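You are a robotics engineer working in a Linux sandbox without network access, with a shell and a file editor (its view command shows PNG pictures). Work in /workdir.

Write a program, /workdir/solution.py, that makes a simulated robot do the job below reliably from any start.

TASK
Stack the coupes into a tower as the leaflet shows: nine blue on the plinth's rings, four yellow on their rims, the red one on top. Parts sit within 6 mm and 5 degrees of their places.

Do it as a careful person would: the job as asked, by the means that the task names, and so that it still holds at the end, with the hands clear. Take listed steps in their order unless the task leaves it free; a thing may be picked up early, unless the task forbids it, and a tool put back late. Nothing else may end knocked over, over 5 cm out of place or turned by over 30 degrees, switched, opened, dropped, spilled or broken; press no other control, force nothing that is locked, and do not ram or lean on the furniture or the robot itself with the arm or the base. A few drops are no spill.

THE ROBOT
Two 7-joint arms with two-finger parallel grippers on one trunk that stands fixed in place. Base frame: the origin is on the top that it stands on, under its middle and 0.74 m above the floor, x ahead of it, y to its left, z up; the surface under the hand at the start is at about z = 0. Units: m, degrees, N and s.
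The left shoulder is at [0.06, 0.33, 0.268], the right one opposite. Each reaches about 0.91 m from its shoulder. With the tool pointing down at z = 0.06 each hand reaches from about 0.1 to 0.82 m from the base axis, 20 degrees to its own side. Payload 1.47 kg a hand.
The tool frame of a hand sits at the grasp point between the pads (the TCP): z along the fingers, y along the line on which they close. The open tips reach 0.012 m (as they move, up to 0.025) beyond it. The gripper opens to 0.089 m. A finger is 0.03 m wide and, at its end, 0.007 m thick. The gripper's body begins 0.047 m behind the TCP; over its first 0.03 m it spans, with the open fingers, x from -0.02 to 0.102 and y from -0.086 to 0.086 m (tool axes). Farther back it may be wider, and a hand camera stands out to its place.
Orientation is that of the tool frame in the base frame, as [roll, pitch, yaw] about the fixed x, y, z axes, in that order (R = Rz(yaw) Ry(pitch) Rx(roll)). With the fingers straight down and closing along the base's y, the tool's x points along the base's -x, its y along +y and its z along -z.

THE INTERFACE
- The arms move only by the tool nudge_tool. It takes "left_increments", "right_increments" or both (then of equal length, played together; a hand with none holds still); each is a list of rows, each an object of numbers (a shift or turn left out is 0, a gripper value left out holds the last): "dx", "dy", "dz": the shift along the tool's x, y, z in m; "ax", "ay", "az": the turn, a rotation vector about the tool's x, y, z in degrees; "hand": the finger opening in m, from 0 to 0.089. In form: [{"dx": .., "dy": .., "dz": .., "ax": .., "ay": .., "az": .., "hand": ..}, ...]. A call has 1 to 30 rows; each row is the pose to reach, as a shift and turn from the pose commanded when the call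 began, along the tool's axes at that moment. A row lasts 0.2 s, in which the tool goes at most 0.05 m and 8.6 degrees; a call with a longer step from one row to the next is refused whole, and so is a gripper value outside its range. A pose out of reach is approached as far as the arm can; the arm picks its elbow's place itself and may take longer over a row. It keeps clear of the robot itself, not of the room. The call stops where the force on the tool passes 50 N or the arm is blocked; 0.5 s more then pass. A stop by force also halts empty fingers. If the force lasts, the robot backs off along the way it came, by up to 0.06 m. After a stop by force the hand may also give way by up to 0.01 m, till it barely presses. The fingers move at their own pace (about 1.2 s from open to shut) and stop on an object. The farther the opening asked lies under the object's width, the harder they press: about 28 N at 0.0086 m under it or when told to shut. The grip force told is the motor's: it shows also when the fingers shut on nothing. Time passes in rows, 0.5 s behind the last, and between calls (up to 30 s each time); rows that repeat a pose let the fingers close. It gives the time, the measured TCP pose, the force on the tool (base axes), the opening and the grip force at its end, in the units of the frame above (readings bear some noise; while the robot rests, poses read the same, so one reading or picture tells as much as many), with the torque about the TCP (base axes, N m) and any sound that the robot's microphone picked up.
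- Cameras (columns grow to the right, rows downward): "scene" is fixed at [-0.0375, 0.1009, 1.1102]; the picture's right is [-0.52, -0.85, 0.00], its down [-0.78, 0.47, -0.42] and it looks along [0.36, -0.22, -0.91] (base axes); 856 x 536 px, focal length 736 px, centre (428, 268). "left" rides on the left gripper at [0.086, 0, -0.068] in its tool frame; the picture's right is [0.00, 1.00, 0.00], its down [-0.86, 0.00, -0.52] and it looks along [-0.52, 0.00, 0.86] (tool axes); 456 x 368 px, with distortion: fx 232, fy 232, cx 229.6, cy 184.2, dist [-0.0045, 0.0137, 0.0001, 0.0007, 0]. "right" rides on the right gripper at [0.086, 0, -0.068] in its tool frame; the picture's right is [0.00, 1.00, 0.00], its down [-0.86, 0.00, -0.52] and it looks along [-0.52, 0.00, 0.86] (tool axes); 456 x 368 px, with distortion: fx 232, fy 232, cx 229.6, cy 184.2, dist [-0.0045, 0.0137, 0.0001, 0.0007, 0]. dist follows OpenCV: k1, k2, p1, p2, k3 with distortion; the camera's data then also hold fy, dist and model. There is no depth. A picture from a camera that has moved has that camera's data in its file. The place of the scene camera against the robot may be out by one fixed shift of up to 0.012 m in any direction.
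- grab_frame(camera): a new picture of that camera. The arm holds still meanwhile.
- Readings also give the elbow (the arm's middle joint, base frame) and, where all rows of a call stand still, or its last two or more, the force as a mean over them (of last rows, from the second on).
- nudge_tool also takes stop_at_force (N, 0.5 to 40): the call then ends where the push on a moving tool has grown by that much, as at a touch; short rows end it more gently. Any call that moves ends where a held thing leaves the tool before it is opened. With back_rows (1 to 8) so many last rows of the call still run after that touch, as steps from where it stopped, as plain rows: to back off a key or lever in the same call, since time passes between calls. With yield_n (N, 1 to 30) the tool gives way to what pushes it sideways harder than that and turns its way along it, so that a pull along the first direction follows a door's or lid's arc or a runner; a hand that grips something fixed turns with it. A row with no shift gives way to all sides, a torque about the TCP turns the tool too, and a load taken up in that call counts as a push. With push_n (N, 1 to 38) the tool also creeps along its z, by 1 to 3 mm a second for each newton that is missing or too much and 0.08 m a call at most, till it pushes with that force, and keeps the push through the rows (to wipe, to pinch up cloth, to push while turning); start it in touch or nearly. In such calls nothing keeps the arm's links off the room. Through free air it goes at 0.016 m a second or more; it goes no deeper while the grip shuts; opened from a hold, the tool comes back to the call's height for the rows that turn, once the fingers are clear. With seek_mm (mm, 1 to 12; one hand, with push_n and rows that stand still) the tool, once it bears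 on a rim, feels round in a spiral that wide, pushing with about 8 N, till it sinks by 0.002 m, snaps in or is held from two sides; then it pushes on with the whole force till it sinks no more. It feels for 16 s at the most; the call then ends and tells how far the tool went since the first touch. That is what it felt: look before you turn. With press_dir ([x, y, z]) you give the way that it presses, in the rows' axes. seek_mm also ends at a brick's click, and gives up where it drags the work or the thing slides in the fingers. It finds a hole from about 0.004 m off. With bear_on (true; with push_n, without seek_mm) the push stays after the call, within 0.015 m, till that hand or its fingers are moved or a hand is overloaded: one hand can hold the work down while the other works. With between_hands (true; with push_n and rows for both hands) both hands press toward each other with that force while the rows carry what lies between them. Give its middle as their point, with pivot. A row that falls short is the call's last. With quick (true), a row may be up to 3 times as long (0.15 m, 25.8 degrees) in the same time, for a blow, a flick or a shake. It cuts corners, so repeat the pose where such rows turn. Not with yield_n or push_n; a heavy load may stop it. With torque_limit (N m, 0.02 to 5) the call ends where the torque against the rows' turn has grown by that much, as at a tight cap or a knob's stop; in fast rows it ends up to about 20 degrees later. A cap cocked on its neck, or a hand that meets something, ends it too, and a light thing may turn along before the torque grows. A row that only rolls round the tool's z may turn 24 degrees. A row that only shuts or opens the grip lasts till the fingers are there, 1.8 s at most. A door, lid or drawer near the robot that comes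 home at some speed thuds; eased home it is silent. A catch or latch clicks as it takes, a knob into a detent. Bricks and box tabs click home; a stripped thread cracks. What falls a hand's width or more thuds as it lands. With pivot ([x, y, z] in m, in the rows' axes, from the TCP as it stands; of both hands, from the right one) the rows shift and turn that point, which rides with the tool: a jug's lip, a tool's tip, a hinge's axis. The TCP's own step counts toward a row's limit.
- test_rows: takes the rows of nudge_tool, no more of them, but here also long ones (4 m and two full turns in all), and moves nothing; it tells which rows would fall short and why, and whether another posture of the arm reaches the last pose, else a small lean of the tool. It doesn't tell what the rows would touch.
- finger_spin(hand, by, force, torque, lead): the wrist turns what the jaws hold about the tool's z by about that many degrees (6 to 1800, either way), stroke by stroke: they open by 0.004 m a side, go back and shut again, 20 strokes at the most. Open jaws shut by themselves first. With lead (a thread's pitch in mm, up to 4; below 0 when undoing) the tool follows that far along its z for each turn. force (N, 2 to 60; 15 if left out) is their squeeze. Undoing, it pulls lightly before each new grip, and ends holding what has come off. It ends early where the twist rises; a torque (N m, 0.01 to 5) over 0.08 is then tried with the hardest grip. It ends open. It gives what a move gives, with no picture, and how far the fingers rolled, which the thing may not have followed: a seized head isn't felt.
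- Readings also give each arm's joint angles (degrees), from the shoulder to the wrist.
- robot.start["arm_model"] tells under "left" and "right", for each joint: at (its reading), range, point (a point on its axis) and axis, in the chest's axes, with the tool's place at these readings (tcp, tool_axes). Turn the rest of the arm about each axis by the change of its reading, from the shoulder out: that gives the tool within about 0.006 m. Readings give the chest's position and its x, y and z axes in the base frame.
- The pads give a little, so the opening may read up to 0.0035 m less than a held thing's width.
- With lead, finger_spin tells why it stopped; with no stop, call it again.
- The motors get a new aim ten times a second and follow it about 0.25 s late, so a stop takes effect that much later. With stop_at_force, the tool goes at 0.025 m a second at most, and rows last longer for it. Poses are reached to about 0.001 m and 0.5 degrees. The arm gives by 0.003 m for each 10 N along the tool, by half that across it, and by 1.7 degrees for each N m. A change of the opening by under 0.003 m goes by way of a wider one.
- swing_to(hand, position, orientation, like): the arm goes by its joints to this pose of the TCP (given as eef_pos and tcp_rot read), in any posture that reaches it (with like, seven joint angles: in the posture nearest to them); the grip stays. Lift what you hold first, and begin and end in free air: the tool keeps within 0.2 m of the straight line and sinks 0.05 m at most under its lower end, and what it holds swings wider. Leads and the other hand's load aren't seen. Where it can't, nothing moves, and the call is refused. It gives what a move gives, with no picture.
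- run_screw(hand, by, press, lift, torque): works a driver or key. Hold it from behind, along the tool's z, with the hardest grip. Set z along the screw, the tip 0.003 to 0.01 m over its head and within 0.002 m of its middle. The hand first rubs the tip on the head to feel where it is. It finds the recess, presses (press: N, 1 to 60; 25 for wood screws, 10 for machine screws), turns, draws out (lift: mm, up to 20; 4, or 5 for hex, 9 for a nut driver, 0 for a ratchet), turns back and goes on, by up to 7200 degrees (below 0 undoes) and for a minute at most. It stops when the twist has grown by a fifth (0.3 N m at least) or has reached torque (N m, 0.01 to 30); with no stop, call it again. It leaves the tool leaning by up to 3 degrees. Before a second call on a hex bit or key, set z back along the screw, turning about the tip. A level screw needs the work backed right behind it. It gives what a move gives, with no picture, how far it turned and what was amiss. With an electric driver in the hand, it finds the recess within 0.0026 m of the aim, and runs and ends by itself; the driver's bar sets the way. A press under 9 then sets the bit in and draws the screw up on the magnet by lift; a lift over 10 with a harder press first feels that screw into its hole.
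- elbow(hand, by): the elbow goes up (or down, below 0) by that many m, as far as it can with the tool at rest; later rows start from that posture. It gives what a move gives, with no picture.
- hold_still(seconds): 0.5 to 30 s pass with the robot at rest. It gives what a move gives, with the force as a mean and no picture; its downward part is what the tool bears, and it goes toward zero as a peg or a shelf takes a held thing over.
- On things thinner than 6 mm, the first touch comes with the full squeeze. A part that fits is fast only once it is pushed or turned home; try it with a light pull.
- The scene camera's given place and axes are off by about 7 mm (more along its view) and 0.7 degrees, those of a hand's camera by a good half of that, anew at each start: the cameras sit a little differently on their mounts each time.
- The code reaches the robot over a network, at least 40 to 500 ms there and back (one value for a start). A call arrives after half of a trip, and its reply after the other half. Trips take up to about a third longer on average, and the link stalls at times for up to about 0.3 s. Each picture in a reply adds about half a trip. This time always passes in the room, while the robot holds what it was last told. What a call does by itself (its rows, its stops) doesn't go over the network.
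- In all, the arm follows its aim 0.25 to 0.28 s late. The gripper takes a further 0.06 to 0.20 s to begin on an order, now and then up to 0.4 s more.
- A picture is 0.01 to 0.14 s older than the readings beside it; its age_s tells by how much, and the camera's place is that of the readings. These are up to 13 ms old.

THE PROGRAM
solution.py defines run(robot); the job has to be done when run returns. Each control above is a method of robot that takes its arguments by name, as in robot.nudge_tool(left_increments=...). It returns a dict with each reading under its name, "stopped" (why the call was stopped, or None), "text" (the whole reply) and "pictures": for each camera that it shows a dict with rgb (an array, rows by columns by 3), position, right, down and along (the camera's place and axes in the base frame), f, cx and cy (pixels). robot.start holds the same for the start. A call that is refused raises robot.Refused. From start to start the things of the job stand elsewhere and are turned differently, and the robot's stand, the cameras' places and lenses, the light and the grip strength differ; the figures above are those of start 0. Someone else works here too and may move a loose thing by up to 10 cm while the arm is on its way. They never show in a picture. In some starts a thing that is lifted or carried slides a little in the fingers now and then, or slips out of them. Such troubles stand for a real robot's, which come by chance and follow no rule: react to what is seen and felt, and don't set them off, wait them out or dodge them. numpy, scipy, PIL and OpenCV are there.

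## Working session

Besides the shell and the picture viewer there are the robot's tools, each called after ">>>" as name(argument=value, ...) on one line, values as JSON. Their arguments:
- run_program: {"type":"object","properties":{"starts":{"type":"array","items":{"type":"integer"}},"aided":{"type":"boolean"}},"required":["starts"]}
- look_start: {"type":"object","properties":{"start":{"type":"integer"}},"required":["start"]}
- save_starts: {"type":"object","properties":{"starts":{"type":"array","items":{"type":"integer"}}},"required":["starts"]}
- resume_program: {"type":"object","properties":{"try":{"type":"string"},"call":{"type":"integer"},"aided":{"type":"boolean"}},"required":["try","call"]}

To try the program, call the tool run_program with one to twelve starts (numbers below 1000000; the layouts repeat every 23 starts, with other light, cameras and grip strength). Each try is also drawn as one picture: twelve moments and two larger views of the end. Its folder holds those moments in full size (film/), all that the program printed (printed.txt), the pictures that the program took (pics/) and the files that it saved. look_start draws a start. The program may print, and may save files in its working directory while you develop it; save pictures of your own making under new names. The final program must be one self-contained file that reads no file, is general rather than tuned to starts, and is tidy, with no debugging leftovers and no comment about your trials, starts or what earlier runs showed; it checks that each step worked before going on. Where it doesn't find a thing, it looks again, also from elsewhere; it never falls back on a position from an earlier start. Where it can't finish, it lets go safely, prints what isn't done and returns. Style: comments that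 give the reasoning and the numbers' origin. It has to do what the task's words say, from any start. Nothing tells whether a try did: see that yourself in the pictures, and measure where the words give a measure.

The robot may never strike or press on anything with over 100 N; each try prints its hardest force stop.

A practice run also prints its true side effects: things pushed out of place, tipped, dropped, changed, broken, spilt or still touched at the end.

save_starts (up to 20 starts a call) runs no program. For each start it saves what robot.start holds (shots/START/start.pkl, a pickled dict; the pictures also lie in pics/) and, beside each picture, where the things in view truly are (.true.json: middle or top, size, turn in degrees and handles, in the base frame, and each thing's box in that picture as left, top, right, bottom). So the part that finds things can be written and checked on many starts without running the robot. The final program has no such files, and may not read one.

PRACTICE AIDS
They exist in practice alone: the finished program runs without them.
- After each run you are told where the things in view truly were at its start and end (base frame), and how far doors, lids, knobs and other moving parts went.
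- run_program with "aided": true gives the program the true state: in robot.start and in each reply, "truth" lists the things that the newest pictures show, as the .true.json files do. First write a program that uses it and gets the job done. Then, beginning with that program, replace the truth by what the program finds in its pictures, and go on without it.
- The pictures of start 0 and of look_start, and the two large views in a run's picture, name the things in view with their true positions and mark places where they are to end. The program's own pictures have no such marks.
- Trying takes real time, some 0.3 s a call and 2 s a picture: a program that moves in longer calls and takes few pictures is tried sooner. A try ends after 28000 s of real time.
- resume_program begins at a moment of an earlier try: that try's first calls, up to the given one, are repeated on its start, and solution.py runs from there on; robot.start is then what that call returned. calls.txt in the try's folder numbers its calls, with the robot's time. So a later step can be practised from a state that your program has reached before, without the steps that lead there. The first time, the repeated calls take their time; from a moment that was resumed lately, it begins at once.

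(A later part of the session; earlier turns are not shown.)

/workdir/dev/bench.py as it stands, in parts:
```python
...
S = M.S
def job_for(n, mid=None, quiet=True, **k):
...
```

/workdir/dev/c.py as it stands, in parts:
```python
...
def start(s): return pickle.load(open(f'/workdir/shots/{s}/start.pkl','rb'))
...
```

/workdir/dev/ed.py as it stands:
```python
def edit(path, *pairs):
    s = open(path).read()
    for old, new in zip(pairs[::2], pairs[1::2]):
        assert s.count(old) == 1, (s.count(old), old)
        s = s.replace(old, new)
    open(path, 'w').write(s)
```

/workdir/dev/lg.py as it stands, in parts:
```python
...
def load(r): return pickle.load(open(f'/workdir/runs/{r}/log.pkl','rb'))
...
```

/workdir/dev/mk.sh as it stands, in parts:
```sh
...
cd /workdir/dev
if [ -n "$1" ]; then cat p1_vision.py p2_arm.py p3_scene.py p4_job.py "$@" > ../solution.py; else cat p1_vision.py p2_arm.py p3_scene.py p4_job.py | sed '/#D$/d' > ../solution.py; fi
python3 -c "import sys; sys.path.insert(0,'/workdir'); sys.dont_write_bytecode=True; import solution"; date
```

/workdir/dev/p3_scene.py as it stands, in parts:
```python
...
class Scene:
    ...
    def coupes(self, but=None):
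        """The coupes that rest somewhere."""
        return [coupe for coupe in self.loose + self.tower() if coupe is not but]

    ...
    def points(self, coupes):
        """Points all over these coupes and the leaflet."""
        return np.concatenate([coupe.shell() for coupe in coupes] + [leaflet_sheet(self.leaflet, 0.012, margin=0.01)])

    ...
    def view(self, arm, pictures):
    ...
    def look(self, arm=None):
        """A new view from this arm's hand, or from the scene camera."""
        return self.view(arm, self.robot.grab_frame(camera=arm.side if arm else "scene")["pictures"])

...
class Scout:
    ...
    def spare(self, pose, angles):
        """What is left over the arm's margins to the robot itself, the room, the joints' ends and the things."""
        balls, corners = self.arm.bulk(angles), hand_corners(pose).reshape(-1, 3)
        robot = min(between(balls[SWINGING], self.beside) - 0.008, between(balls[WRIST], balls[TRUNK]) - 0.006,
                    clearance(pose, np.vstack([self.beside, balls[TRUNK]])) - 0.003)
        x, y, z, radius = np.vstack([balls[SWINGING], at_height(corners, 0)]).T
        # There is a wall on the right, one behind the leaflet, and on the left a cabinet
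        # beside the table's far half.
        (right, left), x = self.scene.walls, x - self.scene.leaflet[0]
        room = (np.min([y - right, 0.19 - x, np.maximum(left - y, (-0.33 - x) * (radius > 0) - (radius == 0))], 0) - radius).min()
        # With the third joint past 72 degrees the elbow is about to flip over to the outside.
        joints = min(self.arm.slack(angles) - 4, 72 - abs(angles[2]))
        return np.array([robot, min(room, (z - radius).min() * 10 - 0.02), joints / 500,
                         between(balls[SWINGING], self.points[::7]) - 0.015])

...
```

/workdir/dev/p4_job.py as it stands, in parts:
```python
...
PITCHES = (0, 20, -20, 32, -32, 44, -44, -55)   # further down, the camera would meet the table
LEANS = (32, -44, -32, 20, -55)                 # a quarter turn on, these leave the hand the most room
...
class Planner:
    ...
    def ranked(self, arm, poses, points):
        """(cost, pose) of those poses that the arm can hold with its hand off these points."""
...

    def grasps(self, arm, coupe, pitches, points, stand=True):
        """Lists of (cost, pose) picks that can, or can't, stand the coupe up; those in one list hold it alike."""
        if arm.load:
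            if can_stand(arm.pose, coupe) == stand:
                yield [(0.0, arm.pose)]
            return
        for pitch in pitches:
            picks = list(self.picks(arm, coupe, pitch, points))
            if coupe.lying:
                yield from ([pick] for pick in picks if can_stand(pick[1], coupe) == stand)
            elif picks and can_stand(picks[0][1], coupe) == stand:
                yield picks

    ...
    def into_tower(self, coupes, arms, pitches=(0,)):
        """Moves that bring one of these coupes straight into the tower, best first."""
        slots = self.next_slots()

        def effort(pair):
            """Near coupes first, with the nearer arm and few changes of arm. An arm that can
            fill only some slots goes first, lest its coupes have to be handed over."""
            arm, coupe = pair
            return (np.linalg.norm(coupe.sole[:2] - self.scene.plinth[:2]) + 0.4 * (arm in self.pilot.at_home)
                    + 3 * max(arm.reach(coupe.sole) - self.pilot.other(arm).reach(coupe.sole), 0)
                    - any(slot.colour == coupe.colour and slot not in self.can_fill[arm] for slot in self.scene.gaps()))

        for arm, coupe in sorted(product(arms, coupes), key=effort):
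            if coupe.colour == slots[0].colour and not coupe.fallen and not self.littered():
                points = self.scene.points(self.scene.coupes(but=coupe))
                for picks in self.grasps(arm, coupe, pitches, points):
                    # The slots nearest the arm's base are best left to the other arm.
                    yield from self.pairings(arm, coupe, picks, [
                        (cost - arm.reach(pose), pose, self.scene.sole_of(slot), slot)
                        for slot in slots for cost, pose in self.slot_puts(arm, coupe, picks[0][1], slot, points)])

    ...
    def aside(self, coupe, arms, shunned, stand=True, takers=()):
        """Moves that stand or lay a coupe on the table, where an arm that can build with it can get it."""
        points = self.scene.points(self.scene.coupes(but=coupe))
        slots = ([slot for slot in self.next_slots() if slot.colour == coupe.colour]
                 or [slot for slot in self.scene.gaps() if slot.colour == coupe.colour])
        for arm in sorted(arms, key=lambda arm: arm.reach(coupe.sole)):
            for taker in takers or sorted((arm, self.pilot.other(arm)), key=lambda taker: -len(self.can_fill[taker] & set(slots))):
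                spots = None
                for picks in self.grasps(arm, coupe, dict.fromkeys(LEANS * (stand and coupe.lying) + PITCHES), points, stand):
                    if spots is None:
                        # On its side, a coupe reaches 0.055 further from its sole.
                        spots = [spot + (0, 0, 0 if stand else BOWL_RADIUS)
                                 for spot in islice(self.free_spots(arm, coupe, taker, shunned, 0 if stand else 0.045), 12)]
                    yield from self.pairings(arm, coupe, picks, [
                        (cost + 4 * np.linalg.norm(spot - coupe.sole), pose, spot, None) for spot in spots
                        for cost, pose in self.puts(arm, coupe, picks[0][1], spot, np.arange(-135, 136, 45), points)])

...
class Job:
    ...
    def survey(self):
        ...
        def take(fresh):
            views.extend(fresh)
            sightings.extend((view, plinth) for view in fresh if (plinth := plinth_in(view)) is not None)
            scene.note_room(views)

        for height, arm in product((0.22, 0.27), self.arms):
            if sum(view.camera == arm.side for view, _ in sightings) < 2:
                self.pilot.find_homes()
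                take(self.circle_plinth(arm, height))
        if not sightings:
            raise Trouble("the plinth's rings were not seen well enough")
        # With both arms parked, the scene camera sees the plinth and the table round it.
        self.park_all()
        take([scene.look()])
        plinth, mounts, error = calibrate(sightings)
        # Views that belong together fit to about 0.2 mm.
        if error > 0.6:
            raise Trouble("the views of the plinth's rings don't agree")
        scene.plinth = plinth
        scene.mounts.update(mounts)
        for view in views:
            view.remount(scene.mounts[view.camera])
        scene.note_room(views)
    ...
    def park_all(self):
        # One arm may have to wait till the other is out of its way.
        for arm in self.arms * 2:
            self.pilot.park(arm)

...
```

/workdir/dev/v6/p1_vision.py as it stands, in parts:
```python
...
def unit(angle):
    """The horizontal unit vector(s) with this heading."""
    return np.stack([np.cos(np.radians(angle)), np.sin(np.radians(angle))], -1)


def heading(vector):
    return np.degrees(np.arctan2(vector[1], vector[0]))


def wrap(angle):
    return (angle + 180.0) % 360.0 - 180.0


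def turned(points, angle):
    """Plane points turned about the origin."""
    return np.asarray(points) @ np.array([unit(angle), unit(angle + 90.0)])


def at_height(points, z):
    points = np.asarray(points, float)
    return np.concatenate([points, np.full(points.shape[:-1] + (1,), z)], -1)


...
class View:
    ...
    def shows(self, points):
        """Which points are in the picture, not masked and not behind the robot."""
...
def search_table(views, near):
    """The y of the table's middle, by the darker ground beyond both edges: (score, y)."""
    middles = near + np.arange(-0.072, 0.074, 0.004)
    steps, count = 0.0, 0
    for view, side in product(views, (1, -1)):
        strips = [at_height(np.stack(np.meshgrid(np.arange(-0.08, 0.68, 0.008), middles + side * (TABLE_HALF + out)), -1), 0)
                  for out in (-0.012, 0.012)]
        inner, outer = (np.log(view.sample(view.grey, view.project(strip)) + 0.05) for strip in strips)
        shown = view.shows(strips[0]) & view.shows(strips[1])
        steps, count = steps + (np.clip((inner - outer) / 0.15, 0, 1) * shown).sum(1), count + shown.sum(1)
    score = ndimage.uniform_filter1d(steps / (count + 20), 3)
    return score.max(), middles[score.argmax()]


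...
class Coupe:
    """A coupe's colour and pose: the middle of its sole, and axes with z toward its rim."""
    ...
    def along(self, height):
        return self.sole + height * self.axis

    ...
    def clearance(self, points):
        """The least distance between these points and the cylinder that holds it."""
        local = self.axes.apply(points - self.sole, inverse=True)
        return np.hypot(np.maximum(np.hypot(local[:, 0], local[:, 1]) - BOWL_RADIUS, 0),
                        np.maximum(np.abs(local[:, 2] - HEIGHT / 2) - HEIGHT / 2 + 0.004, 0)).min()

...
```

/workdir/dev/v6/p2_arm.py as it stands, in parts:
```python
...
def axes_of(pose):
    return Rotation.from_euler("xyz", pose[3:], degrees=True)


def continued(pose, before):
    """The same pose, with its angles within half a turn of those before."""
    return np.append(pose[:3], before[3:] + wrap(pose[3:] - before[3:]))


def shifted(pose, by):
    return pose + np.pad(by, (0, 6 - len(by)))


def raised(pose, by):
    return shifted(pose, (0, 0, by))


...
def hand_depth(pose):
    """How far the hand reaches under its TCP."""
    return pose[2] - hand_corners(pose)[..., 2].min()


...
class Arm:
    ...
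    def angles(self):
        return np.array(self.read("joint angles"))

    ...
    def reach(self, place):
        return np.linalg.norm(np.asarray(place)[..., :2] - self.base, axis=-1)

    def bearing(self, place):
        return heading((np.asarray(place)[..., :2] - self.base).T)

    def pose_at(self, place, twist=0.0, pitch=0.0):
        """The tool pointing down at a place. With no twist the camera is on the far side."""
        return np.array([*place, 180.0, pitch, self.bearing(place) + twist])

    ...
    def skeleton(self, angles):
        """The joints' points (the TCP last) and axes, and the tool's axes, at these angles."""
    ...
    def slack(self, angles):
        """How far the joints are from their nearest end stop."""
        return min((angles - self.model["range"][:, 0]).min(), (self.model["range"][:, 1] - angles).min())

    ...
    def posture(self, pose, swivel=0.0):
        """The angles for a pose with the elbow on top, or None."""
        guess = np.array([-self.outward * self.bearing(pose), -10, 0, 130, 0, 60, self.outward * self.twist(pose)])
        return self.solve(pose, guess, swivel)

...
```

```bash
cd /workdir/dev; cat > d5.py <<'E'
import c, numpy as np
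for s in range(63):
    st=c.start(s)
    for side in ('left','right'):
        a=np.array(st[side+'_joint angles']); r=np.array(st['arm_model'][side]['range'])
        sl=np.minimum(a-r[:,0],r[:,1]-a)
        if sl.min()<9 or abs(a[2])>65: print(s,side,a,sl.min().round(1),st[side+'_eef_pos'])
print(r)
E
python3 d5.py; grep -v "^ " /tmp/mock/h/f19.txt | cut -c1-200 | tail -20
```

```text
14 right [ 104.7  -38.6  -88.6  111.1  -40.4   74.4 -150.7] 24.3 [0.5496, -0.33, 0.2161]
37 right [-106.6  -20.2   99.2  112.9   22.    65.4  163.6] 11.4 [0.5494, -0.3301, 0.2162]
43 left [-96.2 -17.   77.1 113.2  17.5  71.5 154.6] 20.4 [0.5122, 0.4227, 0.2663]
56 right [ 107.1  -40.   -85.7  103.7  -40.3   82.3 -150.7] 24.3 [0.5584, -0.3284, 0.2609]
60 right [ -69.6   48.3  105.6   93.8  -46.7   98.9 -146.3] 28.7 [0.5496, -0.3301, 0.3333]
[[-175.  175.]
 [-116.  118.]
 [-175.  175.]
 [  -3.  181.]
 [-175.  175.]
 [ -95.  178.]
 [-175.  175.]]
Trouble: cannot.
[28] TROUBLE cannot [  0.42    0.22    0.36  180.      0.    -16.981] [   0.549   -0.33     0.216  180.       0.    -180.   ] Traceback (most recent call last):
Mock.Refused: cannot

[30] cal scene 0 [ 0.3371 -0.0983 13.2434 -0.0019]
[31] cal left 139 [ 0.338  -0.103  12.9936  0.0119]
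[32] cal scene 25 [ 0.3366 -0.0981 13.2513 -0.0006]
Trouble: cannot.
[33] TROUBLE cannot [  0.42    0.22    0.36  180.      0.    -16.981] [   0.549   -0.33     0.216  180.       0.    -180.   ] Traceback (most recent call last):
Mock.Refused: cannot

[35] cal scene 26 [ 0.3367 -0.0981 13.2873 -0.0008]
[36] cal left 139 [ 0.338  -0.103  12.9955  0.0119]
[37] cal scene 28 [ 0.3366 -0.0981 13.3035 -0.0008]
Trouble: cannot.
[38] TROUBLE cannot [  0.42    0.22    0.36  180.      0.    -16.981] [   0.549   -0.33     0.216  180.       0.    -180.   ] Traceback (most recent call last):
Mock.Refused: cannot

Not done: blue at [-1.0, -1.0], blue at [-1.0, 0.0], blue at [-1.0, 1.0], blue at [0.0, -1.0], blue at [0.0, 0.0], blue at [0.0, 1.0], blue at [1.0, -1.0], blue at [1.0, 0.0], blue at [1.0, 1.0], yell
RESULT  37 BAD done=0 worst=431.6 carries=0 t=47 pics=24 tests=2 swings=10 events=[] cpu 12
```

```bash
cd /workdir/dev; cat > e.py <<'E'
from ed import edit
edit('p3_scene.py',
'''        joints = min(self.arm.slack(angles) - 4, 72 - abs(angles[2]))
        return np.array([robot, min(room, (z - radius).min() * 10 - 0.02), joints / 500,
''',
'''        joints = np.array([self.arm.slack(angles) - 4, 72 - abs(angles[2])])
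        return np.array([robot, min(room, (z - radius).min() * 10 - 0.02), *joints / 500,
''')
edit('p1_vision.py',
'''        shown = view.shows(strips[0]) & view.shows(strips[1])
''',
'''        # Seen at under 30 degrees, an edge shifts by centimetres with the camera's error.
        steep = np.linalg.norm(strips[0] - view.position, axis=-1) < 2 * view.position[2]
        shown = view.shows(strips[0]) & view.shows(strips[1]) & steep
''')
edit('p4_job.py',
'''        # With both arms parked, the scene camera sees the plinth and the table round it.
        self.park_all()
        take([scene.look()])
''',
'''        # With both arms parked, the scene camera sees the plinth, and the hands the table's sides.
        self.park_all()
        take([scene.look(arm) for arm in (None, *self.arms)])
''',
'''        points = self.scene.points(self.scene.coupes(but=coupe))
        slots = (''',
'''        points = self.scene.points(self.scene.coupes(but=coupe))
        pitches = dict.fromkeys(LEANS + PITCHES) if stand and coupe.lying else PITCHES
        slots = (''',
'''dict.fromkeys(LEANS * (stand and coupe.lying) + PITCHES), points''', '''pitches, points''')
E
python3 e.py && ./mk.sh dbg.py && ./all.sh h 27 50 61 1 14 37 43 56 60 f9 f17 f19 f31 f49 f16 f24 f50
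```

```text
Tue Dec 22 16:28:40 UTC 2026
27:  27 OK  done=14 worst=0.3 carries=17 t=543 sw=11  cpu 48 no=2 tr=0 det=1 imp=0
50:  50 OK  done=14 worst=0.2 carries=17 t=542 sw=12  cpu 46 no=2 tr=0 det=1 imp=0
61:  61 BAD done=8 worst=268.5 carries=12 t=455 sw=27  cpu 49 no=0 tr=0 det=1 imp=3
1:  1 BAD done=8 worst=268.5 carries=9 t=330 sw=28 events=['CRASH'] cpu 33 no=6 tr=0 det=0 imp=0
14:  14 OK  done=14 worst=0.3 carries=16 t=600 sw=50  cpu 39 no=0 tr=0 det=0 imp=0
37:  37 OK  done=14 worst=0.3 carries=16 t=602 sw=52  cpu 32 no=0 tr=0 det=0 imp=0
43:  43 OK  done=14 worst=0.3 carries=15 t=537 sw=32  cpu 26 no=0 tr=0 det=0 imp=0
56:  56 OK  done=14 worst=0.2 carries=14 t=466 sw=17  cpu 25 no=0 tr=0 det=1 imp=0
60:  60 OK  done=14 worst=0.3 carries=16 t=613 sw=58  cpu 30 no=0 tr=0 det=1 imp=0
f9:  26 BAD done=7 worst=426.3 carries=16 t=1768 sw=162 events=['hand hits something at [  0.382  -0.099   0.031 180.    -55.    125.673] guarded=None', 'hand hits something at [   0.382   -0.098    0.031  180.     no=385 tr=20 det=7 imp=6
f17:  46 OK  done=14 worst=0.3 carries=32 t=1183 sw=93  cpu 164 no=555 tr=4 det=4 imp=2
f19:  37 BAD done=8 worst=431.6 carries=11 t=386 sw=26  cpu 24 no=0 tr=1 det=0 imp=3
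f31:  34 BAD done=7 worst=493.3 carries=25 t=934 sw=79  cpu 63 no=100 tr=4 det=4 imp=6
f49:  2 OK  done=14 worst=0.2 carries=26 t=917 sw=34  cpu 51 no=6 tr=2 det=0 imp=3
f16:  33 OK  done=14 worst=0.3 carries=33 t=1139 sw=45  cpu 83 no=55 tr=3 det=2 imp=3
f24:  24 OK  done=14 worst=0.3 carries=22 t=820 sw=58  cpu 51 no=8 tr=2 det=2 imp=0
f50:  49 OK  done=14 worst=0.4 carries=21 t=790 sw=54  cpu 40 no=1 tr=2 det=0 imp=0
```

```bash
cd /tmp/mock/h; tail -16 1.txt | cut -c1-200; echo; tail -22 61.txt | cut -c1-420; echo;  tail -12 f19.txt | cut -c1-420
```

```text
  File "/tmp/mock/h/solution.py", line 2044, in call
    reply = getattr(self._robot, name)(**kwargs)
  File "/workdir/dev/mock.py", line 203, in nudge_tool
    if (r := self.advance(side, pose, arm.solve(pose, self.q[side]), stop_at_force)): return r
             ~~~~~~~~~~~~^^^^^^^^^^^^^^^^^^^^^^^^^^^^^^^^^^^^^^^^^^^^^^^^^^^^^^^^^^
  File "/workdir/dev/mock.py", line 219, in advance
    b = arm.bulk(q)[S.SWINGING]; room = np.minimum(0.64 + b[:, 1] - self.mid - b[:, 3], np.maximum(0.65 - b[:, 1] + self.mid, 0.22 - b[:, 0]) - b[:, 3]).min()
        ~~~~~~~~^^^
  File "/tmp/mock/h/solution.py", line 793, in bulk
    points, axes, _ = self.skeleton(angles)
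                      ~~~~~~~~~~~~~^^^^^^^^
  File "/tmp/mock/h/solution.py", line 780, in skeleton
    for axis, change, link in zip(self.model["axis"], np.radians(angles - self.model["at"]),
                                                                 ~~~~~~~^~~~~~~~~~~~~~~~~~
TypeError: unsupported operand type(s) for -: 'NoneType' and 'float'
RESULT  1 BAD done=8 worst=268.5 carries=9 t=330 pics=48 tests=31 swings=28 events=['CRASH'] cpu 33

[240]   held [ 0.  -0.1  0.2] tilt 0.2 1.0 gap 0.0555
[243]   down True [-0.2 -0.1  0.3]
[244]   held [ 0.4 -0.   0.2] tilt 0.1 0.98 gap 0.0555
[247] blue at [1.0, 0.0]: off by [ 0.1 -0.  -0. ] mm 0.9 right 377.6 [ 0.356 -0.018  0.012]
[252] pick right blue [0.212 0.339 0.   ] moved [ 0.  -0.1  0. ] 1.0 gap 0.0555 28 twist -90 pitch 0.0
[256]   held [ 0.2 -0.   0.4] tilt 0.2 1.0 gap 0.0555
[259]   down True [0.1 0.1 0.3]
[260]   held [ 0.1 -0.3  0.2] tilt 0.0 1.0 gap 0.0555
[263] blue at [0.0, -1.0]: off by [ 0. -0. -0.] mm 0.9 right 403.8 [ 0.294 -0.08   0.012]
[268] pick right yellow [ 0.481 -0.166  0.   ] moved [-0. -0.  0.] 1.0 gap 0.0555 28 twist -89 pitch 0.0
[272]   held [ 0.1 -0.1  0.2] tilt 0.0 1.0 gap 0.0555
[275]   down True [-0.1 -0.  -0.2]
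[278] None: off by [-0.1  0.1  0. ] mm 1.0 right 425.8 [ 0.44 -0.23  0.  ]
[283] pick right yellow [ 0.247 -0.195  0.   ] moved [ 0. -0.  0.] 1.0 gap 0.0555 28 twist -89 pitch 0.0
[287]   held [ 0.1 -0.2  0.3] tilt 0.0 1.0 gap 0.0555
[290]   down True [-0.   0.3  1.1]
[293] None: off by [-0.1  0.3  0. ] mm 1.0 right 449.1 [ 0.38 -0.32  0.  ]
[293] IMPASSE 1 [('blue', array([ 0.025, -0.134,  0.078]), 163), ('red', array([0.139, 0.025, 0.   ]), 0), ('yellow', array([0.316, 0.244, 0.   ]), 0), ('yellow', array([0.29, 0.43, 0.  ]), 0), ('yellow', array([ 0.44, -0.23,  0.  ]), 0), ('yellow', array([ 0.38, -0.32,  0.  ]), 0)] ['blue at [1.0, -1.0]'] []
[296] IMPASSE 2 [('blue', array([ 0.025, -0.134,  0.078]), 163), ('red', array([0.139, 0.025, 0.   ]), 0), ('yellow', array([0.316, 0.244, 0.   ]), 0), ('yellow', array([0.29, 0.43, 0.  ]), 0), ('yellow', array([ 0.44, -0.23,  0.  ]), 0), ('yellow', array([ 0.38, -0.32,  0.  ]), 0)] ['blue at [1.0, -1.0]'] []
[296] IMPASSE 3 [('blue', array([ 0.025, -0.134,  0.078]), 163), ('red', array([0.139, 0.025, 0.   ]), 0), ('yellow', array([0.316, 0.244, 0.   ]), 0), ('yellow', array([0.29, 0.43, 0.  ]), 0), ('yellow', array([ 0.44, -0.23,  0.  ]), 0), ('yellow', array([ 0.38, -0.32,  0.  ]), 0)] ['blue at [1.0, -1.0]'] []
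Not done: blue at [1.0, -1.0], yellow at [-0.5, -0.5], yellow at [-0.5, 0.5], yellow at [0.5, -0.5], yellow at [0.5, 0.5], red at [0.0, 0.0].
RESULT  61 BAD done=8 worst=268.5 carries=12 t=455 pics=70 tests=53 swings=27 events=[] cpu 49

[225]   held [0.6 0.2 0.2] tilt 0.1 0.98 gap 0.0555
[228] blue at [0.0, -1.0]: off by [ 0.1 -0.  -0. ] mm 0.89 left 356.5 [ 0.3519 -0.1634  0.012 ]
[233] pick left blue [ 0.1897 -0.2493  0.    ] moved [0.  0.1 0. ] 1.0 gap 0.0555 28 twist 90 pitch 0.0
[237]   held [0.1 0.1 0.3] tilt 0.0 1.0 gap 0.0555
[240]   down True [-0.4  0.  -0. ]
[241]   held [ 0.5 -0.1  0.2] tilt 0.1 1.0 gap 0.0555
[244] blue at [1.0, 0.0]: off by [ 0.  -0.1 -0. ] mm 0.92 left 380.9 [ 0.3984 -0.0891  0.012 ]
[244] IMPASSE 1 [('yellow', array([ 0.092, -0.058,  0.   ]), 0), ('yellow', array([ 0.442, -0.471,  0.   ]), 0), ('red', array([0.184, 0.264, 0.   ]), 0), ('blue', array([0.476, 0.118, 0.024]), 87), ('yellow', array([0.41, 0.28, 0.  ]), 0), ('yellow', array([0.272, 0.209, 0.   ]), 0)] ['blue at [1.0, -1.0]'] []
[247] IMPASSE 2 [('yellow', array([ 0.092, -0.058,  0.   ]), 0), ('yellow', array([ 0.442, -0.471,  0.   ]), 0), ('red', array([0.184, 0.264, 0.   ]), 0), ('blue', array([0.476, 0.118, 0.024]), 87), ('yellow', array([0.41, 0.28, 0.  ]), 0), ('yellow', array([0.272, 0.209, 0.   ]), 0)] ['blue at [1.0, -1.0]'] []
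[247] IMPASSE 3 [('yellow', array([ 0.092, -0.058,  0.   ]), 0), ('yellow', array([ 0.442, -0.471,  0.   ]), 0), ('red', array([0.184, 0.264, 0.   ]), 0), ('blue', array([0.476, 0.118, 0.024]), 87), ('yellow', array([0.41, 0.28, 0.  ]), 0), ('yellow', array([0.272, 0.209, 0.   ]), 0)] ['blue at [1.0, -1.0]'] []
Not done: blue at [1.0, -1.0], yellow at [-0.5, -0.5], yellow at [-0.5, 0.5], yellow at [0.5, -0.5], yellow at [0.5, 0.5], red at [0.0, 0.0].
RESULT  37 BAD done=8 worst=431.6 carries=11 t=386 pics=58 tests=41 swings=26 events=[] cpu 24
```

```bash
cd /tmp/mock/h; grep -n -B12 "^Traceback" 1.txt | cut -c1-220; grep -A22 "^Traceback" 1.txt | grep -E "in (fetch|deliver|feel_to|lower)" -A1| cut -c1-200; echo; grep -v "  no \|held\|down\|cal \|home\|new " f31.txt | cut -c1-330 | tail -52
```

```text
79-[177]   held [ 0.1 -0.2  0.7] tilt 0.1 1.0 gap 0.0555
80-[180] blue at [1.0, 0.0]: off by [ 0.1  0.1 -0. ] mm 0.92 right 286.2 [ 0.3157 -0.1595  0.012 ]
81-[180]   no fetch right [0.153 0.179 0.   ] -15 0 -> [ 0.26  -0.091  0.012] -11 no last [-0.007  0.137  0.155  0.044  0.156] [  0.16   0.18   0.27 180.     0.    64.65]
82-[180]   no fetch right [0.153 0.179 0.   ] -45 0 -> [ 0.26  -0.091  0.012] -11 no last [-0.004  0.155  0.154  0.044  0.155] [  0.16   0.18   0.27 180.     0.    34.65]
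83-[187] pick right blue [0.153 0.179 0.   ] moved [0. 0. 0.] 1.0 gap 0.0555 28 twist -89 pitch 0.0
84-[191]   held [0.  0.  0.4] tilt 0.1 1.0 gap 0.0555
85-[194]   down True [0.1 0.  0.8]
86-[195]   held [-0.   0.   0.4] tilt 0.0 0.98 gap 0.0555
87-[198] blue at [0.0, 1.0]: off by [ 0.1 -0.  -0. ] mm 0.92 right 313.8 [ 0.2605 -0.0913  0.012 ]
88-[198]   no fetch left [ 0.254 -0.361  0.   ] 15 0 -> [ 0.322 -0.098  0.012] 97 no last reach [  0.36   0.28   0.36 180.     0.   -10.  ]
89-[198]   no fetch left [ 0.254 -0.361  0.   ] 45 0 -> [ 0.322 -0.098  0.012] 97 no last reach [  0.36   0.28   0.36 180.     0.   -10.  ]
90-[198]   no fetch left [ 0.254 -0.361  0.   ] 75 0 -> [ 0.322 -0.098  0.012] 97 no last reach [  0.36   0.28   0.36 180.     0.   -10.  ]
91:Traceback (most recent call last):
  File "/tmp/mock/h/solution.py", line 1830, in fetch
    if arm.feel_to(move.pick, force=4):
--
  File "/tmp/mock/h/solution.py", line 895, in feel_to
    return any(self.send(poses[i:i + 30], stop_at_force=force) for i in range(0, len(poses), 30))

[303]   tower blue at [0.0, 0.0] 0.93 [-0.1  0.1  0. ] [-0.1  0.  -0. ]
[303]   tower blue at [0.0, 1.0] 0.85 [-0.1  0.1  0. ] [-0.   0.2 -0. ]
[303]   tower blue at [1.0, 0.0] 0.93 [-0.1  0.   0. ] [ 0.  0. -0.]
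[303]   tower blue at [1.0, 1.0] 0.88 [-0.   0.1  0. ] [-0.   0.2 -0. ]
[310] pick right red [ 0.4584 -0.2414  0.    ] moved [-0.1  0.1  0. ] 1.0 gap 0.0555 28 twist 119 pitch 0.0
[320] None: off by [ 0.1 -0.1  0. ] mm 1.0 right 501.4 [ 0.44 -0.5   0.  ]
[325] pick right blue [ 0.5029 -0.1566  0.0241] moved [-0.1 -0.1  0. ] 0.98 gap 0.0555 28 twist -56 pitch 0.0
  MOCK slip lie [ 0.489 -0.026  0.175]
Trouble: the blue coupe slipped out.
[327] TROUBLE the blue coupe slipped out [  0.428  -0.011   0.187 180.     -1.169 -13.42 ] 
[330]   hint [ 0.428 -0.011] ['blue']
[336]   stray fits [(np.float64(3.25), array([ 0.439, -0.124,  0.028]), 87), (np.float64(3.24), array([ 0.439, -0.124,  0.028]), 87), (np.float64(3.24), array([ 0.439, -0.124,  0.028]), 87), (np.float64(3.25), array([ 0.439, -0.124,  0.028]), 87)]
[336]   stray blue [ 0.4374 -0.1446  0.0264] 87 85
[336] searched; missing [] 9
[348]   tower blue at [-1.0, 1.0] 0.96 [-0.1  0.1  0. ] [-0.2  0.1 -0. ]
[348]   tower blue at [0.0, 0.0] 0.94 [-0.1  0.1  0. ] [-0.1  0.1 -0. ]
[348]   tower blue at [0.0, 1.0] 0.85 [-0.1  0.1  0. ] [-0.   0.2 -0. ]
[348]   tower blue at [1.0, 0.0] 0.92 [-0.1  0.   0. ] [ 0.  0. -0.]
[348]   tower blue at [1.0, 1.0] 0.88 [-0.1  0.1  0. ] [-0.   0.2 -0. ]
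[348] IMPASSE 1 [('blue', array([ 0.05 , -0.163,  0.024]), 87), ('blue', array([0.22 , 0.289, 0.   ]), 0), ('blue', array([0.013, 0.105, 0.024]), 87), ('yellow', array([ 0.359, -0.338,  0.   ]), 0), ('yellow', array([ 0.394, -0.419,  0.   ]), 0), ('red', array([ 0.44, -0.5 ,  0.  ]), 0), ('yellow', array([0.426, 0.014, 0.   ]), 
[351] IMPASSE 2 [('blue', array([ 0.05 , -0.163,  0.024]), 87), ('blue', array([0.22 , 0.289, 0.   ]), 0), ('blue', array([0.013, 0.105, 0.024]), 87), ('yellow', array([ 0.359, -0.338,  0.   ]), 0), ('yellow', array([ 0.394, -0.419,  0.   ]), 0), ('red', array([ 0.44, -0.5 ,  0.  ]), 0), ('yellow', array([0.426, 0.014, 0.   ]), 
[360] pick right blue [ 0.358  -0.1458  0.012 ] moved [ 0. -0.  0.] 1.0 gap 0.0555 28 twist -73 pitch 0.0
[370] None: off by [-0.1  0.1  0. ] mm 1.0 right 583.6 [0.32 0.04 0.  ]
[375] pick right blue [ 0.4341 -0.1835  0.0241] moved [-0.  -0.1  0. ] 0.96 gap 0.0555 28 twist -123 pitch 32.0
[386] None: off by [ 0.8  1.2 -0. ] mm 0.44 right 614.2 [ 0.29  -0.5    0.028]
[393] pick right yellow [ 0.394  -0.4192  0.    ] moved [-0.   0.1  0. ] 0.95 gap 0.0555 28 twist -104 pitch 0.0
[403] None: off by [0.2 0.2 0. ] mm 1.0 right 640.3 [ 0.44 -0.41  0.  ]
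[408] pick right red [ 0.4401 -0.5001  0.    ] moved [0. 0. 0.] 1.0 gap 0.0555 28 twist -89 pitch 0.0
[418] None: off by [0.1 0.2 0. ] mm 1.0 right 662.1 [ 0.44 -0.59  0.  ]
[423] pick right blue [ 0.2902 -0.4996  0.028 ] moved [-0.6 -0.8 -0. ] 0.8 gap 0.0555 28 twist -102 pitch 0.0
[433] None: off by [ 0.6  0.2 -0. ] mm 0.52 right 688.6 [ 0.17  -0.62   0.028]
[441] pick right blue [ 0.1679 -0.6208  0.028 ] moved [-2.7 -1.  -0. ] 0.83 gap 0.0555 28 twist 77 pitch 32.0
[457] None: off by [0. 0. 0.] mm 1.0 right 732.3 [ 0.14 -0.62  0.  ]
[457] IMPASSE 3 [('blue', array([ 0.05 , -0.163,  0.024]), 87), ('blue', array([0.22 , 0.289, 0.   ]), 0), ('blue', array([0.013, 0.105, 0.024]), 87), ('blue', array([0.32, 0.04, 0.  ]), 0), ('yellow', array([0.426, 0.014, 0.   ]), 0), ('yellow', array([0.456, 0.163, 0.   ]), 0), ('yellow', array([ 0.44, -0.41,  0.  ]), 0), ('re
[457]   DETOUR right 6 False
[476] pick right blue [ 0.2959 -0.149   0.012 ] moved [-0.1  0.   0. ] 1.0 gap 0.0555 28 twist -94 pitch 0.0
[487] blue at [-1.0, 0.0]: off by [-0.1  0.1 -0. ] mm 0.98 right 775.9 [ 0.2341 -0.1522  0.012 ]
[492] pick right blue [0.3199 0.0401 0.    ] moved [-0.  0.  0.] 1.0 gap 0.0555 28 twist -89 pitch 0.0
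[503] blue at [0.0, 0.0]: off by [ 0.1  0.  -0. ] mm 0.85 right 800.5 [ 0.296 -0.149  0.012]
[510] pick right blue [ 0.1401 -0.6199  0.    ] moved [0.1 0.1 0. ] 1.0 gap 0.0555 28 twist -74 pitch 0.0
[523] blue at [1.0, 0.0]: off by [ 0.1 -0.  -0. ] mm 0.87 right 833.5 [ 0.3579 -0.1458  0.012 ]
[534] pick left blue [0.22   0.2886 0.    ] moved [-0. -0.  0.] 1.0 gap 0.0555 28 twist 0 pitch 20.0
[544] None: off by [-0.2  0.1  0. ] mm 0.97 left 868.6 [0.29 0.22 0.  ]
[549] pick left blue [0.2898 0.2201 0.    ] moved [-0. -0.  0.] 1.0 gap 0.0555 28 twist 0 pitch 0.0
[560] blue at [-1.0, -1.0]: off by [-0.  -0.1 -0. ] mm 1.0 left 894.4 [ 0.2373 -0.2142  0.012 ]
[570] pick right yellow [ 0.3592 -0.3376  0.    ] moved [-0. -0.  0.] 1.0 gap 0.0555 28 twist 0 pitch 0.0
[580] None: off by [-0.1 -0.1  0. ] mm 1.0 right 927.1 [ 0.35 -0.38  0.  ]
[580] IMPASSE 1 [('blue', array([ 0.05 , -0.163,  0.024]), 87), ('blue', array([0.013, 0.105, 0.024]), 87), ('yellow', array([0.456, 0.163, 0.   ]), 0), ('red', array([ 0.44, -0.59,  0.  ]), 0), ('yellow', array([0.426, 0.014, 0.   ]), 0), ('yellow', array([ 0.44, -0.41,  0.  ]), 0), ('yellow', array([ 0.35, -0.38,  0.  ]), 0)] 
[584] IMPASSE 2 [('blue', array([ 0.05 , -0.163,  0.024]), 87), ('blue', array([0.013, 0.105, 0.024]), 87), ('yellow', array([0.456, 0.163, 0.   ]), 0), ('red', array([ 0.44, -0.59,  0.  ]), 0), ('yellow', array([0.426, 0.014, 0.   ]), 0), ('yellow', array([ 0.44, -0.41,  0.  ]), 0), ('yellow', array([ 0.35, -0.38,  0.  ]), 0)] 
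[584] IMPASSE 3 [('blue', array([ 0.05 , -0.163,  0.024]), 87), ('blue', array([0.013, 0.105, 0.024]), 87), ('yellow', array([0.456, 0.163, 0.   ]), 0), ('red', array([ 0.44, -0.59,  0.  ]), 0), ('yellow', array([0.426, 0.014, 0.   ]), 0), ('yellow', array([ 0.44, -0.41,  0.  ]), 0), ('yellow', array([ 0.35, -0.38,  0.  ]), 0)] 
Not done: blue at [0.0, -1.0], blue at [1.0, -1.0], yellow at [-0.5, -0.5], yellow at [-0.5, 0.5], yellow at [0.5, -0.5], yellow at [0.5, 0.5], red at [0.0, 0.0].
RESULT  34 BAD done=7 worst=493.3 carries=25 t=934 pics=124 tests=98 swings=79 events=[] cpu 63
```

```bash
cd /tmp/mock/h; grep -v "  no \|held\|down\|cal \|home\|new " f9.txt | cut -c1-250 | sed -n 1,75p
```

```text
FUZZ 26 {'seed': 9, 'slips': {19: 'slide', 6: 'flip', 3: 'slide', 12: 'slide'}, 'knocks': {6: 'two', 12: 'lie'}, 'moves': [0, 2], 'jitter': 0}
[0] room: leaflet [ 0.49  -0.068  6.   ] walls [-0.716  0.524] 0.85
[13] room: leaflet [ 0.49  -0.068  6.   ] walls [-0.716  0.524] 0.85
[28] room: leaflet [ 0.49  -0.068  6.   ] walls [-0.716  0.524] 0.85
[37] room: leaflet [ 0.482 -0.076  9.   ] walls [-0.716  0.524] 0.94
[37] room: leaflet [ 0.498 -0.068  6.   ] walls [-0.72  0.52] 0.94
[37] front [1. 1.] [25.7 28.2 15.  13.7] 
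 [[0.2 0.9 0.9 0.9 0.9 0.9 0.9 0.9 0.9 0.2 0.9 0.9 0.9 0.2]
 [2.2 1.5 0.9 1.4 1.  0.9 0.9 0.9 0.9 0.4 0.9 0.9 0.9 0.2]]
[37] plinth at [ 0.223  -0.096  11.9967  0.012 ], rings fit to 0.03 mm; leaflet at [ 0.498 -0.068  6.   ]; middle -0.100 {'left': [-0.0, 0.0, -0.0, -0.0, -0.0, -0.0], 'right': [0.0, -0.1, -0.0, 0.0, 0.0, 0.0], 'scene': [-0.6, -2.4, 8.5, -1.1, -0.1, 0
[46] pick right yellow [ 0.161 -0.435  0.   ] moved [ 0.1 -0.1  0. ] 0.99 gap 0.0555 28 twist 0 pitch 20.0
[56] None: off by [-0.   0.1  0. ] mm 0.97 right 84.5 [ 0.23 -0.53  0.  ]
[65] pick right blue [ 0.417 -0.029  0.   ] moved [ 0.2 -0.5  0. ] 1.0 gap 0.0555 28 twist 0 pitch 0.0
[71]   plinth 144 [ 0.  0.  0. -0.]
[78] blue at [-1.0, -1.0]: off by [-0.1 -0.2 -0. ] mm 1.0 right 124.5 [ 0.1752 -0.1695  0.012 ]
[85] pick right blue [ 0.423 -0.151  0.   ] moved [ 0.1 -0.2  0. ] 1.0 gap 0.0555 28 twist 15 pitch 0.0
  MOCK slip slide [ 0.247 -0.14   0.069]
[96] blue at [0.0, -1.0]: off by [ 0.1 -0.  -0. ] mm 0.98 right 151.0 [ 0.2359 -0.1566  0.012 ]
[101] pick right blue [ 0.308 -0.29   0.   ] moved [-0.  -0.1  0. ] 1.0 gap 0.0555 28 twist 15 pitch 0.0
[112] blue at [1.0, -1.0]: off by [-0.  -0.1 -0. ] mm 0.98 right 174.4 [ 0.2965 -0.1438  0.012 ]
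[117] pick right blue [ 0.572 -0.347  0.   ] moved [0.1 0.  0. ] 1.0 gap 0.0555 28 twist -89 pitch 0.0
[128] blue at [-1.0, 0.0]: off by [-0.1 -0.1 -0. ] mm 1.0 right 203.2 [ 0.1624 -0.1089  0.012 ]
[133] pick right blue [ 0.388 -0.515  0.   ] moved [ 0. -0.  0.] 1.0 gap 0.0555 28 twist -15 pitch 0.0
  MOCK slip flip [ 0.469 -0.257  0.115]
  MOCK knock two blue [ 0.162 -0.109  0.012]
  MOCK knock two blue [ 0.175 -0.17   0.012]
Trouble: the blue coupe slipped out.
[135] TROUBLE the blue coupe slipped out [  0.474  -0.258   0.187 180.      0.     -4.639] 
[138]   hint [ 0.474 -0.258] ['blue']
[144]   stray fits [(np.float64(4.39), array([ 0.382, -0.099,  0.018]), 180), (np.float64(4.39), array([ 0.382, -0.099,  0.018]), 180), (np.float64(4.42), array([ 0.382, -0.099,  0.018]), 180), (np.float64(4.38), array([ 0.382, -0.099,  0.018]), 180)
[144]   stray blue [ 0.3822 -0.0987  0.039 ] 180 -90
[144] searched; missing [] 10
[156]   tower blue at [-1.0, -1.0] 0.0 [0. 0. 0.] [-0.1 -0.2 -0. ]
[156]   tower blue at [-1.0, 0.0] 0.11 [-12.5   0.1   0. ] [-12.6   0.   -0. ]
[156]   tower blue at [0.0, -1.0] 0.73 [-0.1 -0.2  0. ] [ 0.  -0.2 -0. ]
[156]   tower blue at [1.0, -1.0] 0.94 [-0.1 -0.1  0. ] [-0.1 -0.2 -0. ]
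The blue at [-1.0, -1.0] is out of place.
The blue at [-1.0, 0.0] is out of place.
[157]   hint [ 0.15  -0.109] ['blue', 'blue']
[163]   stray fits [(np.float64(2.39), array([ 0.229, -0.103,  0.04 ]), 87), (np.float64(2.38), array([ 0.229, -0.103,  0.04 ]), 87), (np.float64(0.92), array([ 0.233, -0.105,  0.042]), 102), (np.float64(2.66), array([ 0.055, -0.167,  0.028]), 86), (
[163]   stray blue [ 0.0392 -0.1536  0.0264] 86 -40
[166]   stray fits [(np.float64(2.61), array([ 0.229, -0.103,  0.04 ]), 87), (np.float64(2.61), array([ 0.229, -0.103,  0.04 ]), 87), (np.float64(2.61), array([ 0.229, -0.103,  0.04 ]), 87), (np.float64(2.61), array([ 0.229, -0.103,  0.04 ]), 87), (n
[166]   stray blue [ 0.2078 -0.1034  0.0384] 87 1
[166] searched; missing [] 12
[178]   tower blue at [0.0, -1.0] 0.88 [-0.1 -0.2  0. ] [-0.1 -0.2 -0. ]
[178]   tower blue at [1.0, -1.0] 0.97 [-0.1 -0.1  0. ] [-0.1 -0.2 -0. ]
  MOCK EVENT hand hits something at [  0.382  -0.099   0.031 180.    -55.    125.673] guarded=None
[186] pick right blue [ 0.3822 -0.0987  0.078 ] moved [-0.1  0.   0. ] 1.0 gap 0.04 0 twist 90 pitch -55.0
Trouble: the fingers did not close on a bowl.
[186] TROUBLE the fingers did not close on a bowl [  0.382  -0.099   0.031 180.    -55.    125.673] 
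[190]   hint [ 0.382 -0.099] ['blue']
[199]   stray fits [(np.float64(3.17), array([ 0.382, -0.099,  0.018]), 180)]
[199]   stray blue [ 0.3822 -0.0986  0.039 ] 180 -90
[199] searched; missing [] 12
[211]   tower blue at [0.0, -1.0] 0.88 [-0.1 -0.2  0. ] [-0.1 -0.2 -0. ]
[211]   tower blue at [1.0, -1.0] 0.96 [-0.1 -0.1  0. ] [-0.1 -0.2 -0. ]
[223] pick right blue [ 0.3822 -0.0987  0.078 ] moved [-0.1 -0.1  0. ] 1.0 gap 0.04 0 twist -120 pitch -55.0
Trouble: the fingers did not close on a bowl.
[223] TROUBLE the fingers did not close on a bowl [  0.382  -0.098   0.031 180.    -55.    -84.316] 
[227]   hint [ 0.382 -0.099] ['blue']
[227]   DETOUR right 4 False
[235]   stray fits [(np.float64(3.18), array([ 0.382, -0.099,  0.018]), 180)]
[235]   stray blue [ 0.3822 -0.0986  0.039 ] 180 -90
[235] searched; missing [] 12
[247]   tower blue at [0.0, -1.0] 0.87 [-0.1 -0.2  0. ] [-0.1 -0.2 -0. ]
[247]   tower blue at [1.0, -1.0] 0.97 [-0.1 -0.1  0. ] [-0.1 -0.2 -0. ]
[247] IMPASSE 1 [('yellow', array([0.483, 0.244, 0.   ]), 0), ('red', array([0.391, 0.258, 0.   ]), 0), ('yellow', array([0.141, 0.154, 0.   ]), 0), ('blue', array([ 0.009, -0.128,  0.024]), 86), ('yellow', array([ 0.412, -0.387,  0.   ]), 0), ('yell
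[263] pick right blue [ 0.3822 -0.0987  0.078 ] moved [-0.1 -0.   0. ] 1.0 gap 0.04 0 twist -120 pitch -55.0
Trouble: the fingers did not close on a bowl.
[263] TROUBLE the fingers did not close on a bowl [  0.382  -0.098   0.031 180.    -55.    -84.321] 
[267]   hint [ 0.382 -0.099] ['blue']
[267]   DETOUR right 4 False
[275]   stray fits [(np.float64(3.18), array([ 0.382, -0.099,  0.018]), 180)]
[275]   stray blue [ 0.3822 -0.0986  0.039 ] 180 -90
[275] searched; missing [] 12
```

```bash
cd /workdir/dev; cat bench.py; cat > d5.py <<'E'
from bench import *
import sys
from scipy.spatial.transform import Rotation as Rot
job=job_for(int(sys.argv[1]))
job = job[0] if isinstance(job,tuple) else job
sc,pl=job.scene,job.planner
a=job.arms[0]
for q4 in (120,130,140,145,150,155,160,165,170):
    p=a.skeleton(np.array([0,0,0,q4,0,60,0.]))[0]; print(q4, np.linalg.norm(p[5]-p[1]).round(4), end='; ')
print(sc.plinth, sc.leaflet)
rng=np.random.default_rng(0); sc.loose=[]
pts=sc.points([])
def ok(k,offs,rolls):
    for arm in sorted(job.arms,key=lambda a:a.reach(k.sole)):
        b=arm.bearing(k.sole)
        for pitch in S.PITCHES:
            poses=[]
            for o in offs:
                for side in (0,180):
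                    for r in rolls:
                        yaw=b+S.wrap(S.heading(k.axis)+side+o-b)
                        pose=np.array([*k.along(S.GRIP_HEIGHT),180,pitch,yaw])
                        if r: pose=S.continued(np.append(pose[:3],(Rot.from_rotvec(np.append(S.unit(yaw),0)*r,degrees=True)*S.axes_of(pose)).as_euler('xyz',degrees=True)),pose)
                        pose=S.shifted(pose,S.axes_of(pose).apply((0.005,0,-0.004)))
                        pose=S.raised(pose,np.clip(0.005+S.hand_depth(pose)-pose[2],0,0.015))
                        if S.hand_depth(pose)<pose[2]-0.002: poses.append(pose)
            if poses and any(pl.ranked(arm,poses,pts)): return True
    return False
for name in ('leaflet','near'):
    res=[]
    while len(res)<40:
        ang=rng.uniform(-180,180)
        p=sc.leaflet[:2]+S.turned([rng.uniform(-0.08,-0.0),rng.uniform(-0.21,0.21)],sc.leaflet[2]) if name=='leaflet' else np.array([rng.uniform(0.0,0.22),rng.uniform(-0.5,0.5)])
        k=S.Coupe('blue',(0,0,0),Rot.from_euler('yz',[86.7,ang],degrees=True)); k.sole=np.append(p,0.024)-0.039*k.axis*(1,1,0)
        if k.clearance(pts)<0.001 or min(k.clearance(S.at_height(np.array(b)+r*S.unit(np.arange(0,360,10)),0.026)) for b,r in (((.06,.33),.064),((.06,-.33),.064),((0,0),.055)))<0.001 or min(np.linalg.norm(p-b) for b in ((.06,.33),(.06,-.33),(0,0)))<0.07: continue
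        r=[ok(k,[0],[0])]
        r+=[r[0] or ok(k,*x) for x in (([-30,30,-15,15],[0]),([-45,45,-30,30,-15,15],[0]),([0],[-20,20]),([-30,0,30],[-20,20]))]
        res.append(r)
        if not r[1]: print('   ',name,p.round(2),round(ang),np.array(r)*1)
    print(name,np.mean(res,0))
E
timeout 550 python3 d5.py 37
```

```text
"""A job that knows the scene without looking, both arms at home."""
import numpy as np, mock as M
S = M.S
def job_for(n, mid=None, quiet=True, **k):
    m = M.Mock(n, **k)
    if quiet: S.dbg = lambda *a: None
    else: S.OUT = None
    S.Scene.note_room = lambda self, views: None
    j = S.Job(m); sc = j.scene
    if mid is not None: m.leaflet[1] += mid - m.mid; m.plinth[1] += mid - m.mid; m.mid = mid
    sc.leaflet = m.leaflet.copy(); sc.walls = np.array([m.mid - S.WALL, m.mid + S.WALL]); sc.plinth = np.append(m.plinth, 0.012)
    j.pilot.find_homes()
    for a in j.arms:
        pose, q = j.pilot.homes[a]; m.pose[a.side] = pose.copy(); m.q[a.side] = q.copy(); j.pilot.at_home.add(a)
    for a in j.arms: a.reading = m.reply(); a.pose = m.pose[a.side].copy()
    j.planner = S.Planner(j.arms, sc, j.pilot)
    return j, m
120 0.4315; 130 0.388; 140 0.3417; 145 0.3176; 150 0.293; 155 0.268; 160 0.2425; 165 0.2168; 170 0.1908; [ 0.338 -0.103 13.     0.012] [ 0.5205 -0.087   1.    ]
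    leaflet [ 0.49 -0.16] -51 [0 0 1 0 1]
leaflet [0.925 0.975 1.    0.975 1.   ]
    near [0.11 0.49] 111 [0 0 0 0 0]
    near [0.18 0.48] 73 [0 0 0 0 0]
    near [0.09 0.48] 124 [0 0 0 0 0]
    near [0.18 0.5 ] 12 [0 0 0 0 0]
    near [0.04 0.48] 29 [0 0 0 0 0]
near [0.75  0.875 0.875 0.8   0.875]
```

```bash
cd /workdir/dev; cat > d6.py <<'E'
from bench import *
job,m=job_for(1)
a=job.arms[0]
for q4 in (0,10,15,20,25,30,35,40,50):
    p=a.skeleton(np.array([0,0,0,q4,0,60,0.]))[0]; print(q4, np.linalg.norm(p[5]-p[1]).round(4), end='; ')
print()
for z in (0.072,0.19):
  for r in (0.66,0.68,0.70,0.71,0.72,0.73,0.74):
    q=a.posture(a.pose_at((0.06+r,0.33,z))); print(z,r,None if q is None else q.round(0))
E
python3 d6.py; cd /workdir/runs; python3 - <<'E'
import glob,pickle
for f in sorted(glob.glob('01[89]*/log.pkl')):
    L=pickle.load(open(f,'rb')); print(f[:12], min(r[s+'_joint angles'][3] for n,k,r in L if 'left_joint angles' in r for s in ('left','right')), end='; ')
E
```

```text
0 0.636; 10 0.6448; 15 0.6473; 20 0.6486; 25 0.6487; 30 0.6476; 35 0.6453; 40 0.6417; 50 0.6309; 
0.072 0.66 [-0. 47.  0. 74. -0. 59. -0.]
0.072 0.68 [-0. 52.  0. 65. -0. 63. -0.]
0.072 0.7 [-0. 59.  0. 53. -0. 68. -0.]
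0.072 0.71 [-0. 63.  0. 46. -0. 71. -0.]
0.072 0.72 [-0. 69.  0. 34. -0. 77. -0.]
0.072 0.73 None
0.072 0.74 None
0.19 0.66 [-0. 41.  0. 64. -0. 75. -0.]
0.19 0.68 [-0. 48.  0. 53. -0. 79. -0.]
0.19 0.7 [-0. 59.  0. 33. -0. 88. -0.]
0.19 0.71 None
0.19 0.72 None
0.19 0.73 None
0.19 0.74 None
018_start141 65.2; 018_start153 55.2; 018_start160 65.5; 018_start161 25.1; 018_start162 50.2; 018_start166 89.6; 018_start167 64.3; 018_start169 78.9; 018_start172 72.6; 018_start173 32.3; 018_start179 80.8; 018_start180 56.8; 019_start173 31.2; 019_start180 56.2; 019_start182 58.4; 019_start183 63.4; 019_start184 33.5; 019_start185 43.6; 019_start186 94.3; 019_start187 66.2; 019_start188 82.3; 019_start189 90.3; 019_start190 63.2; 019_start191 93.8; 
```

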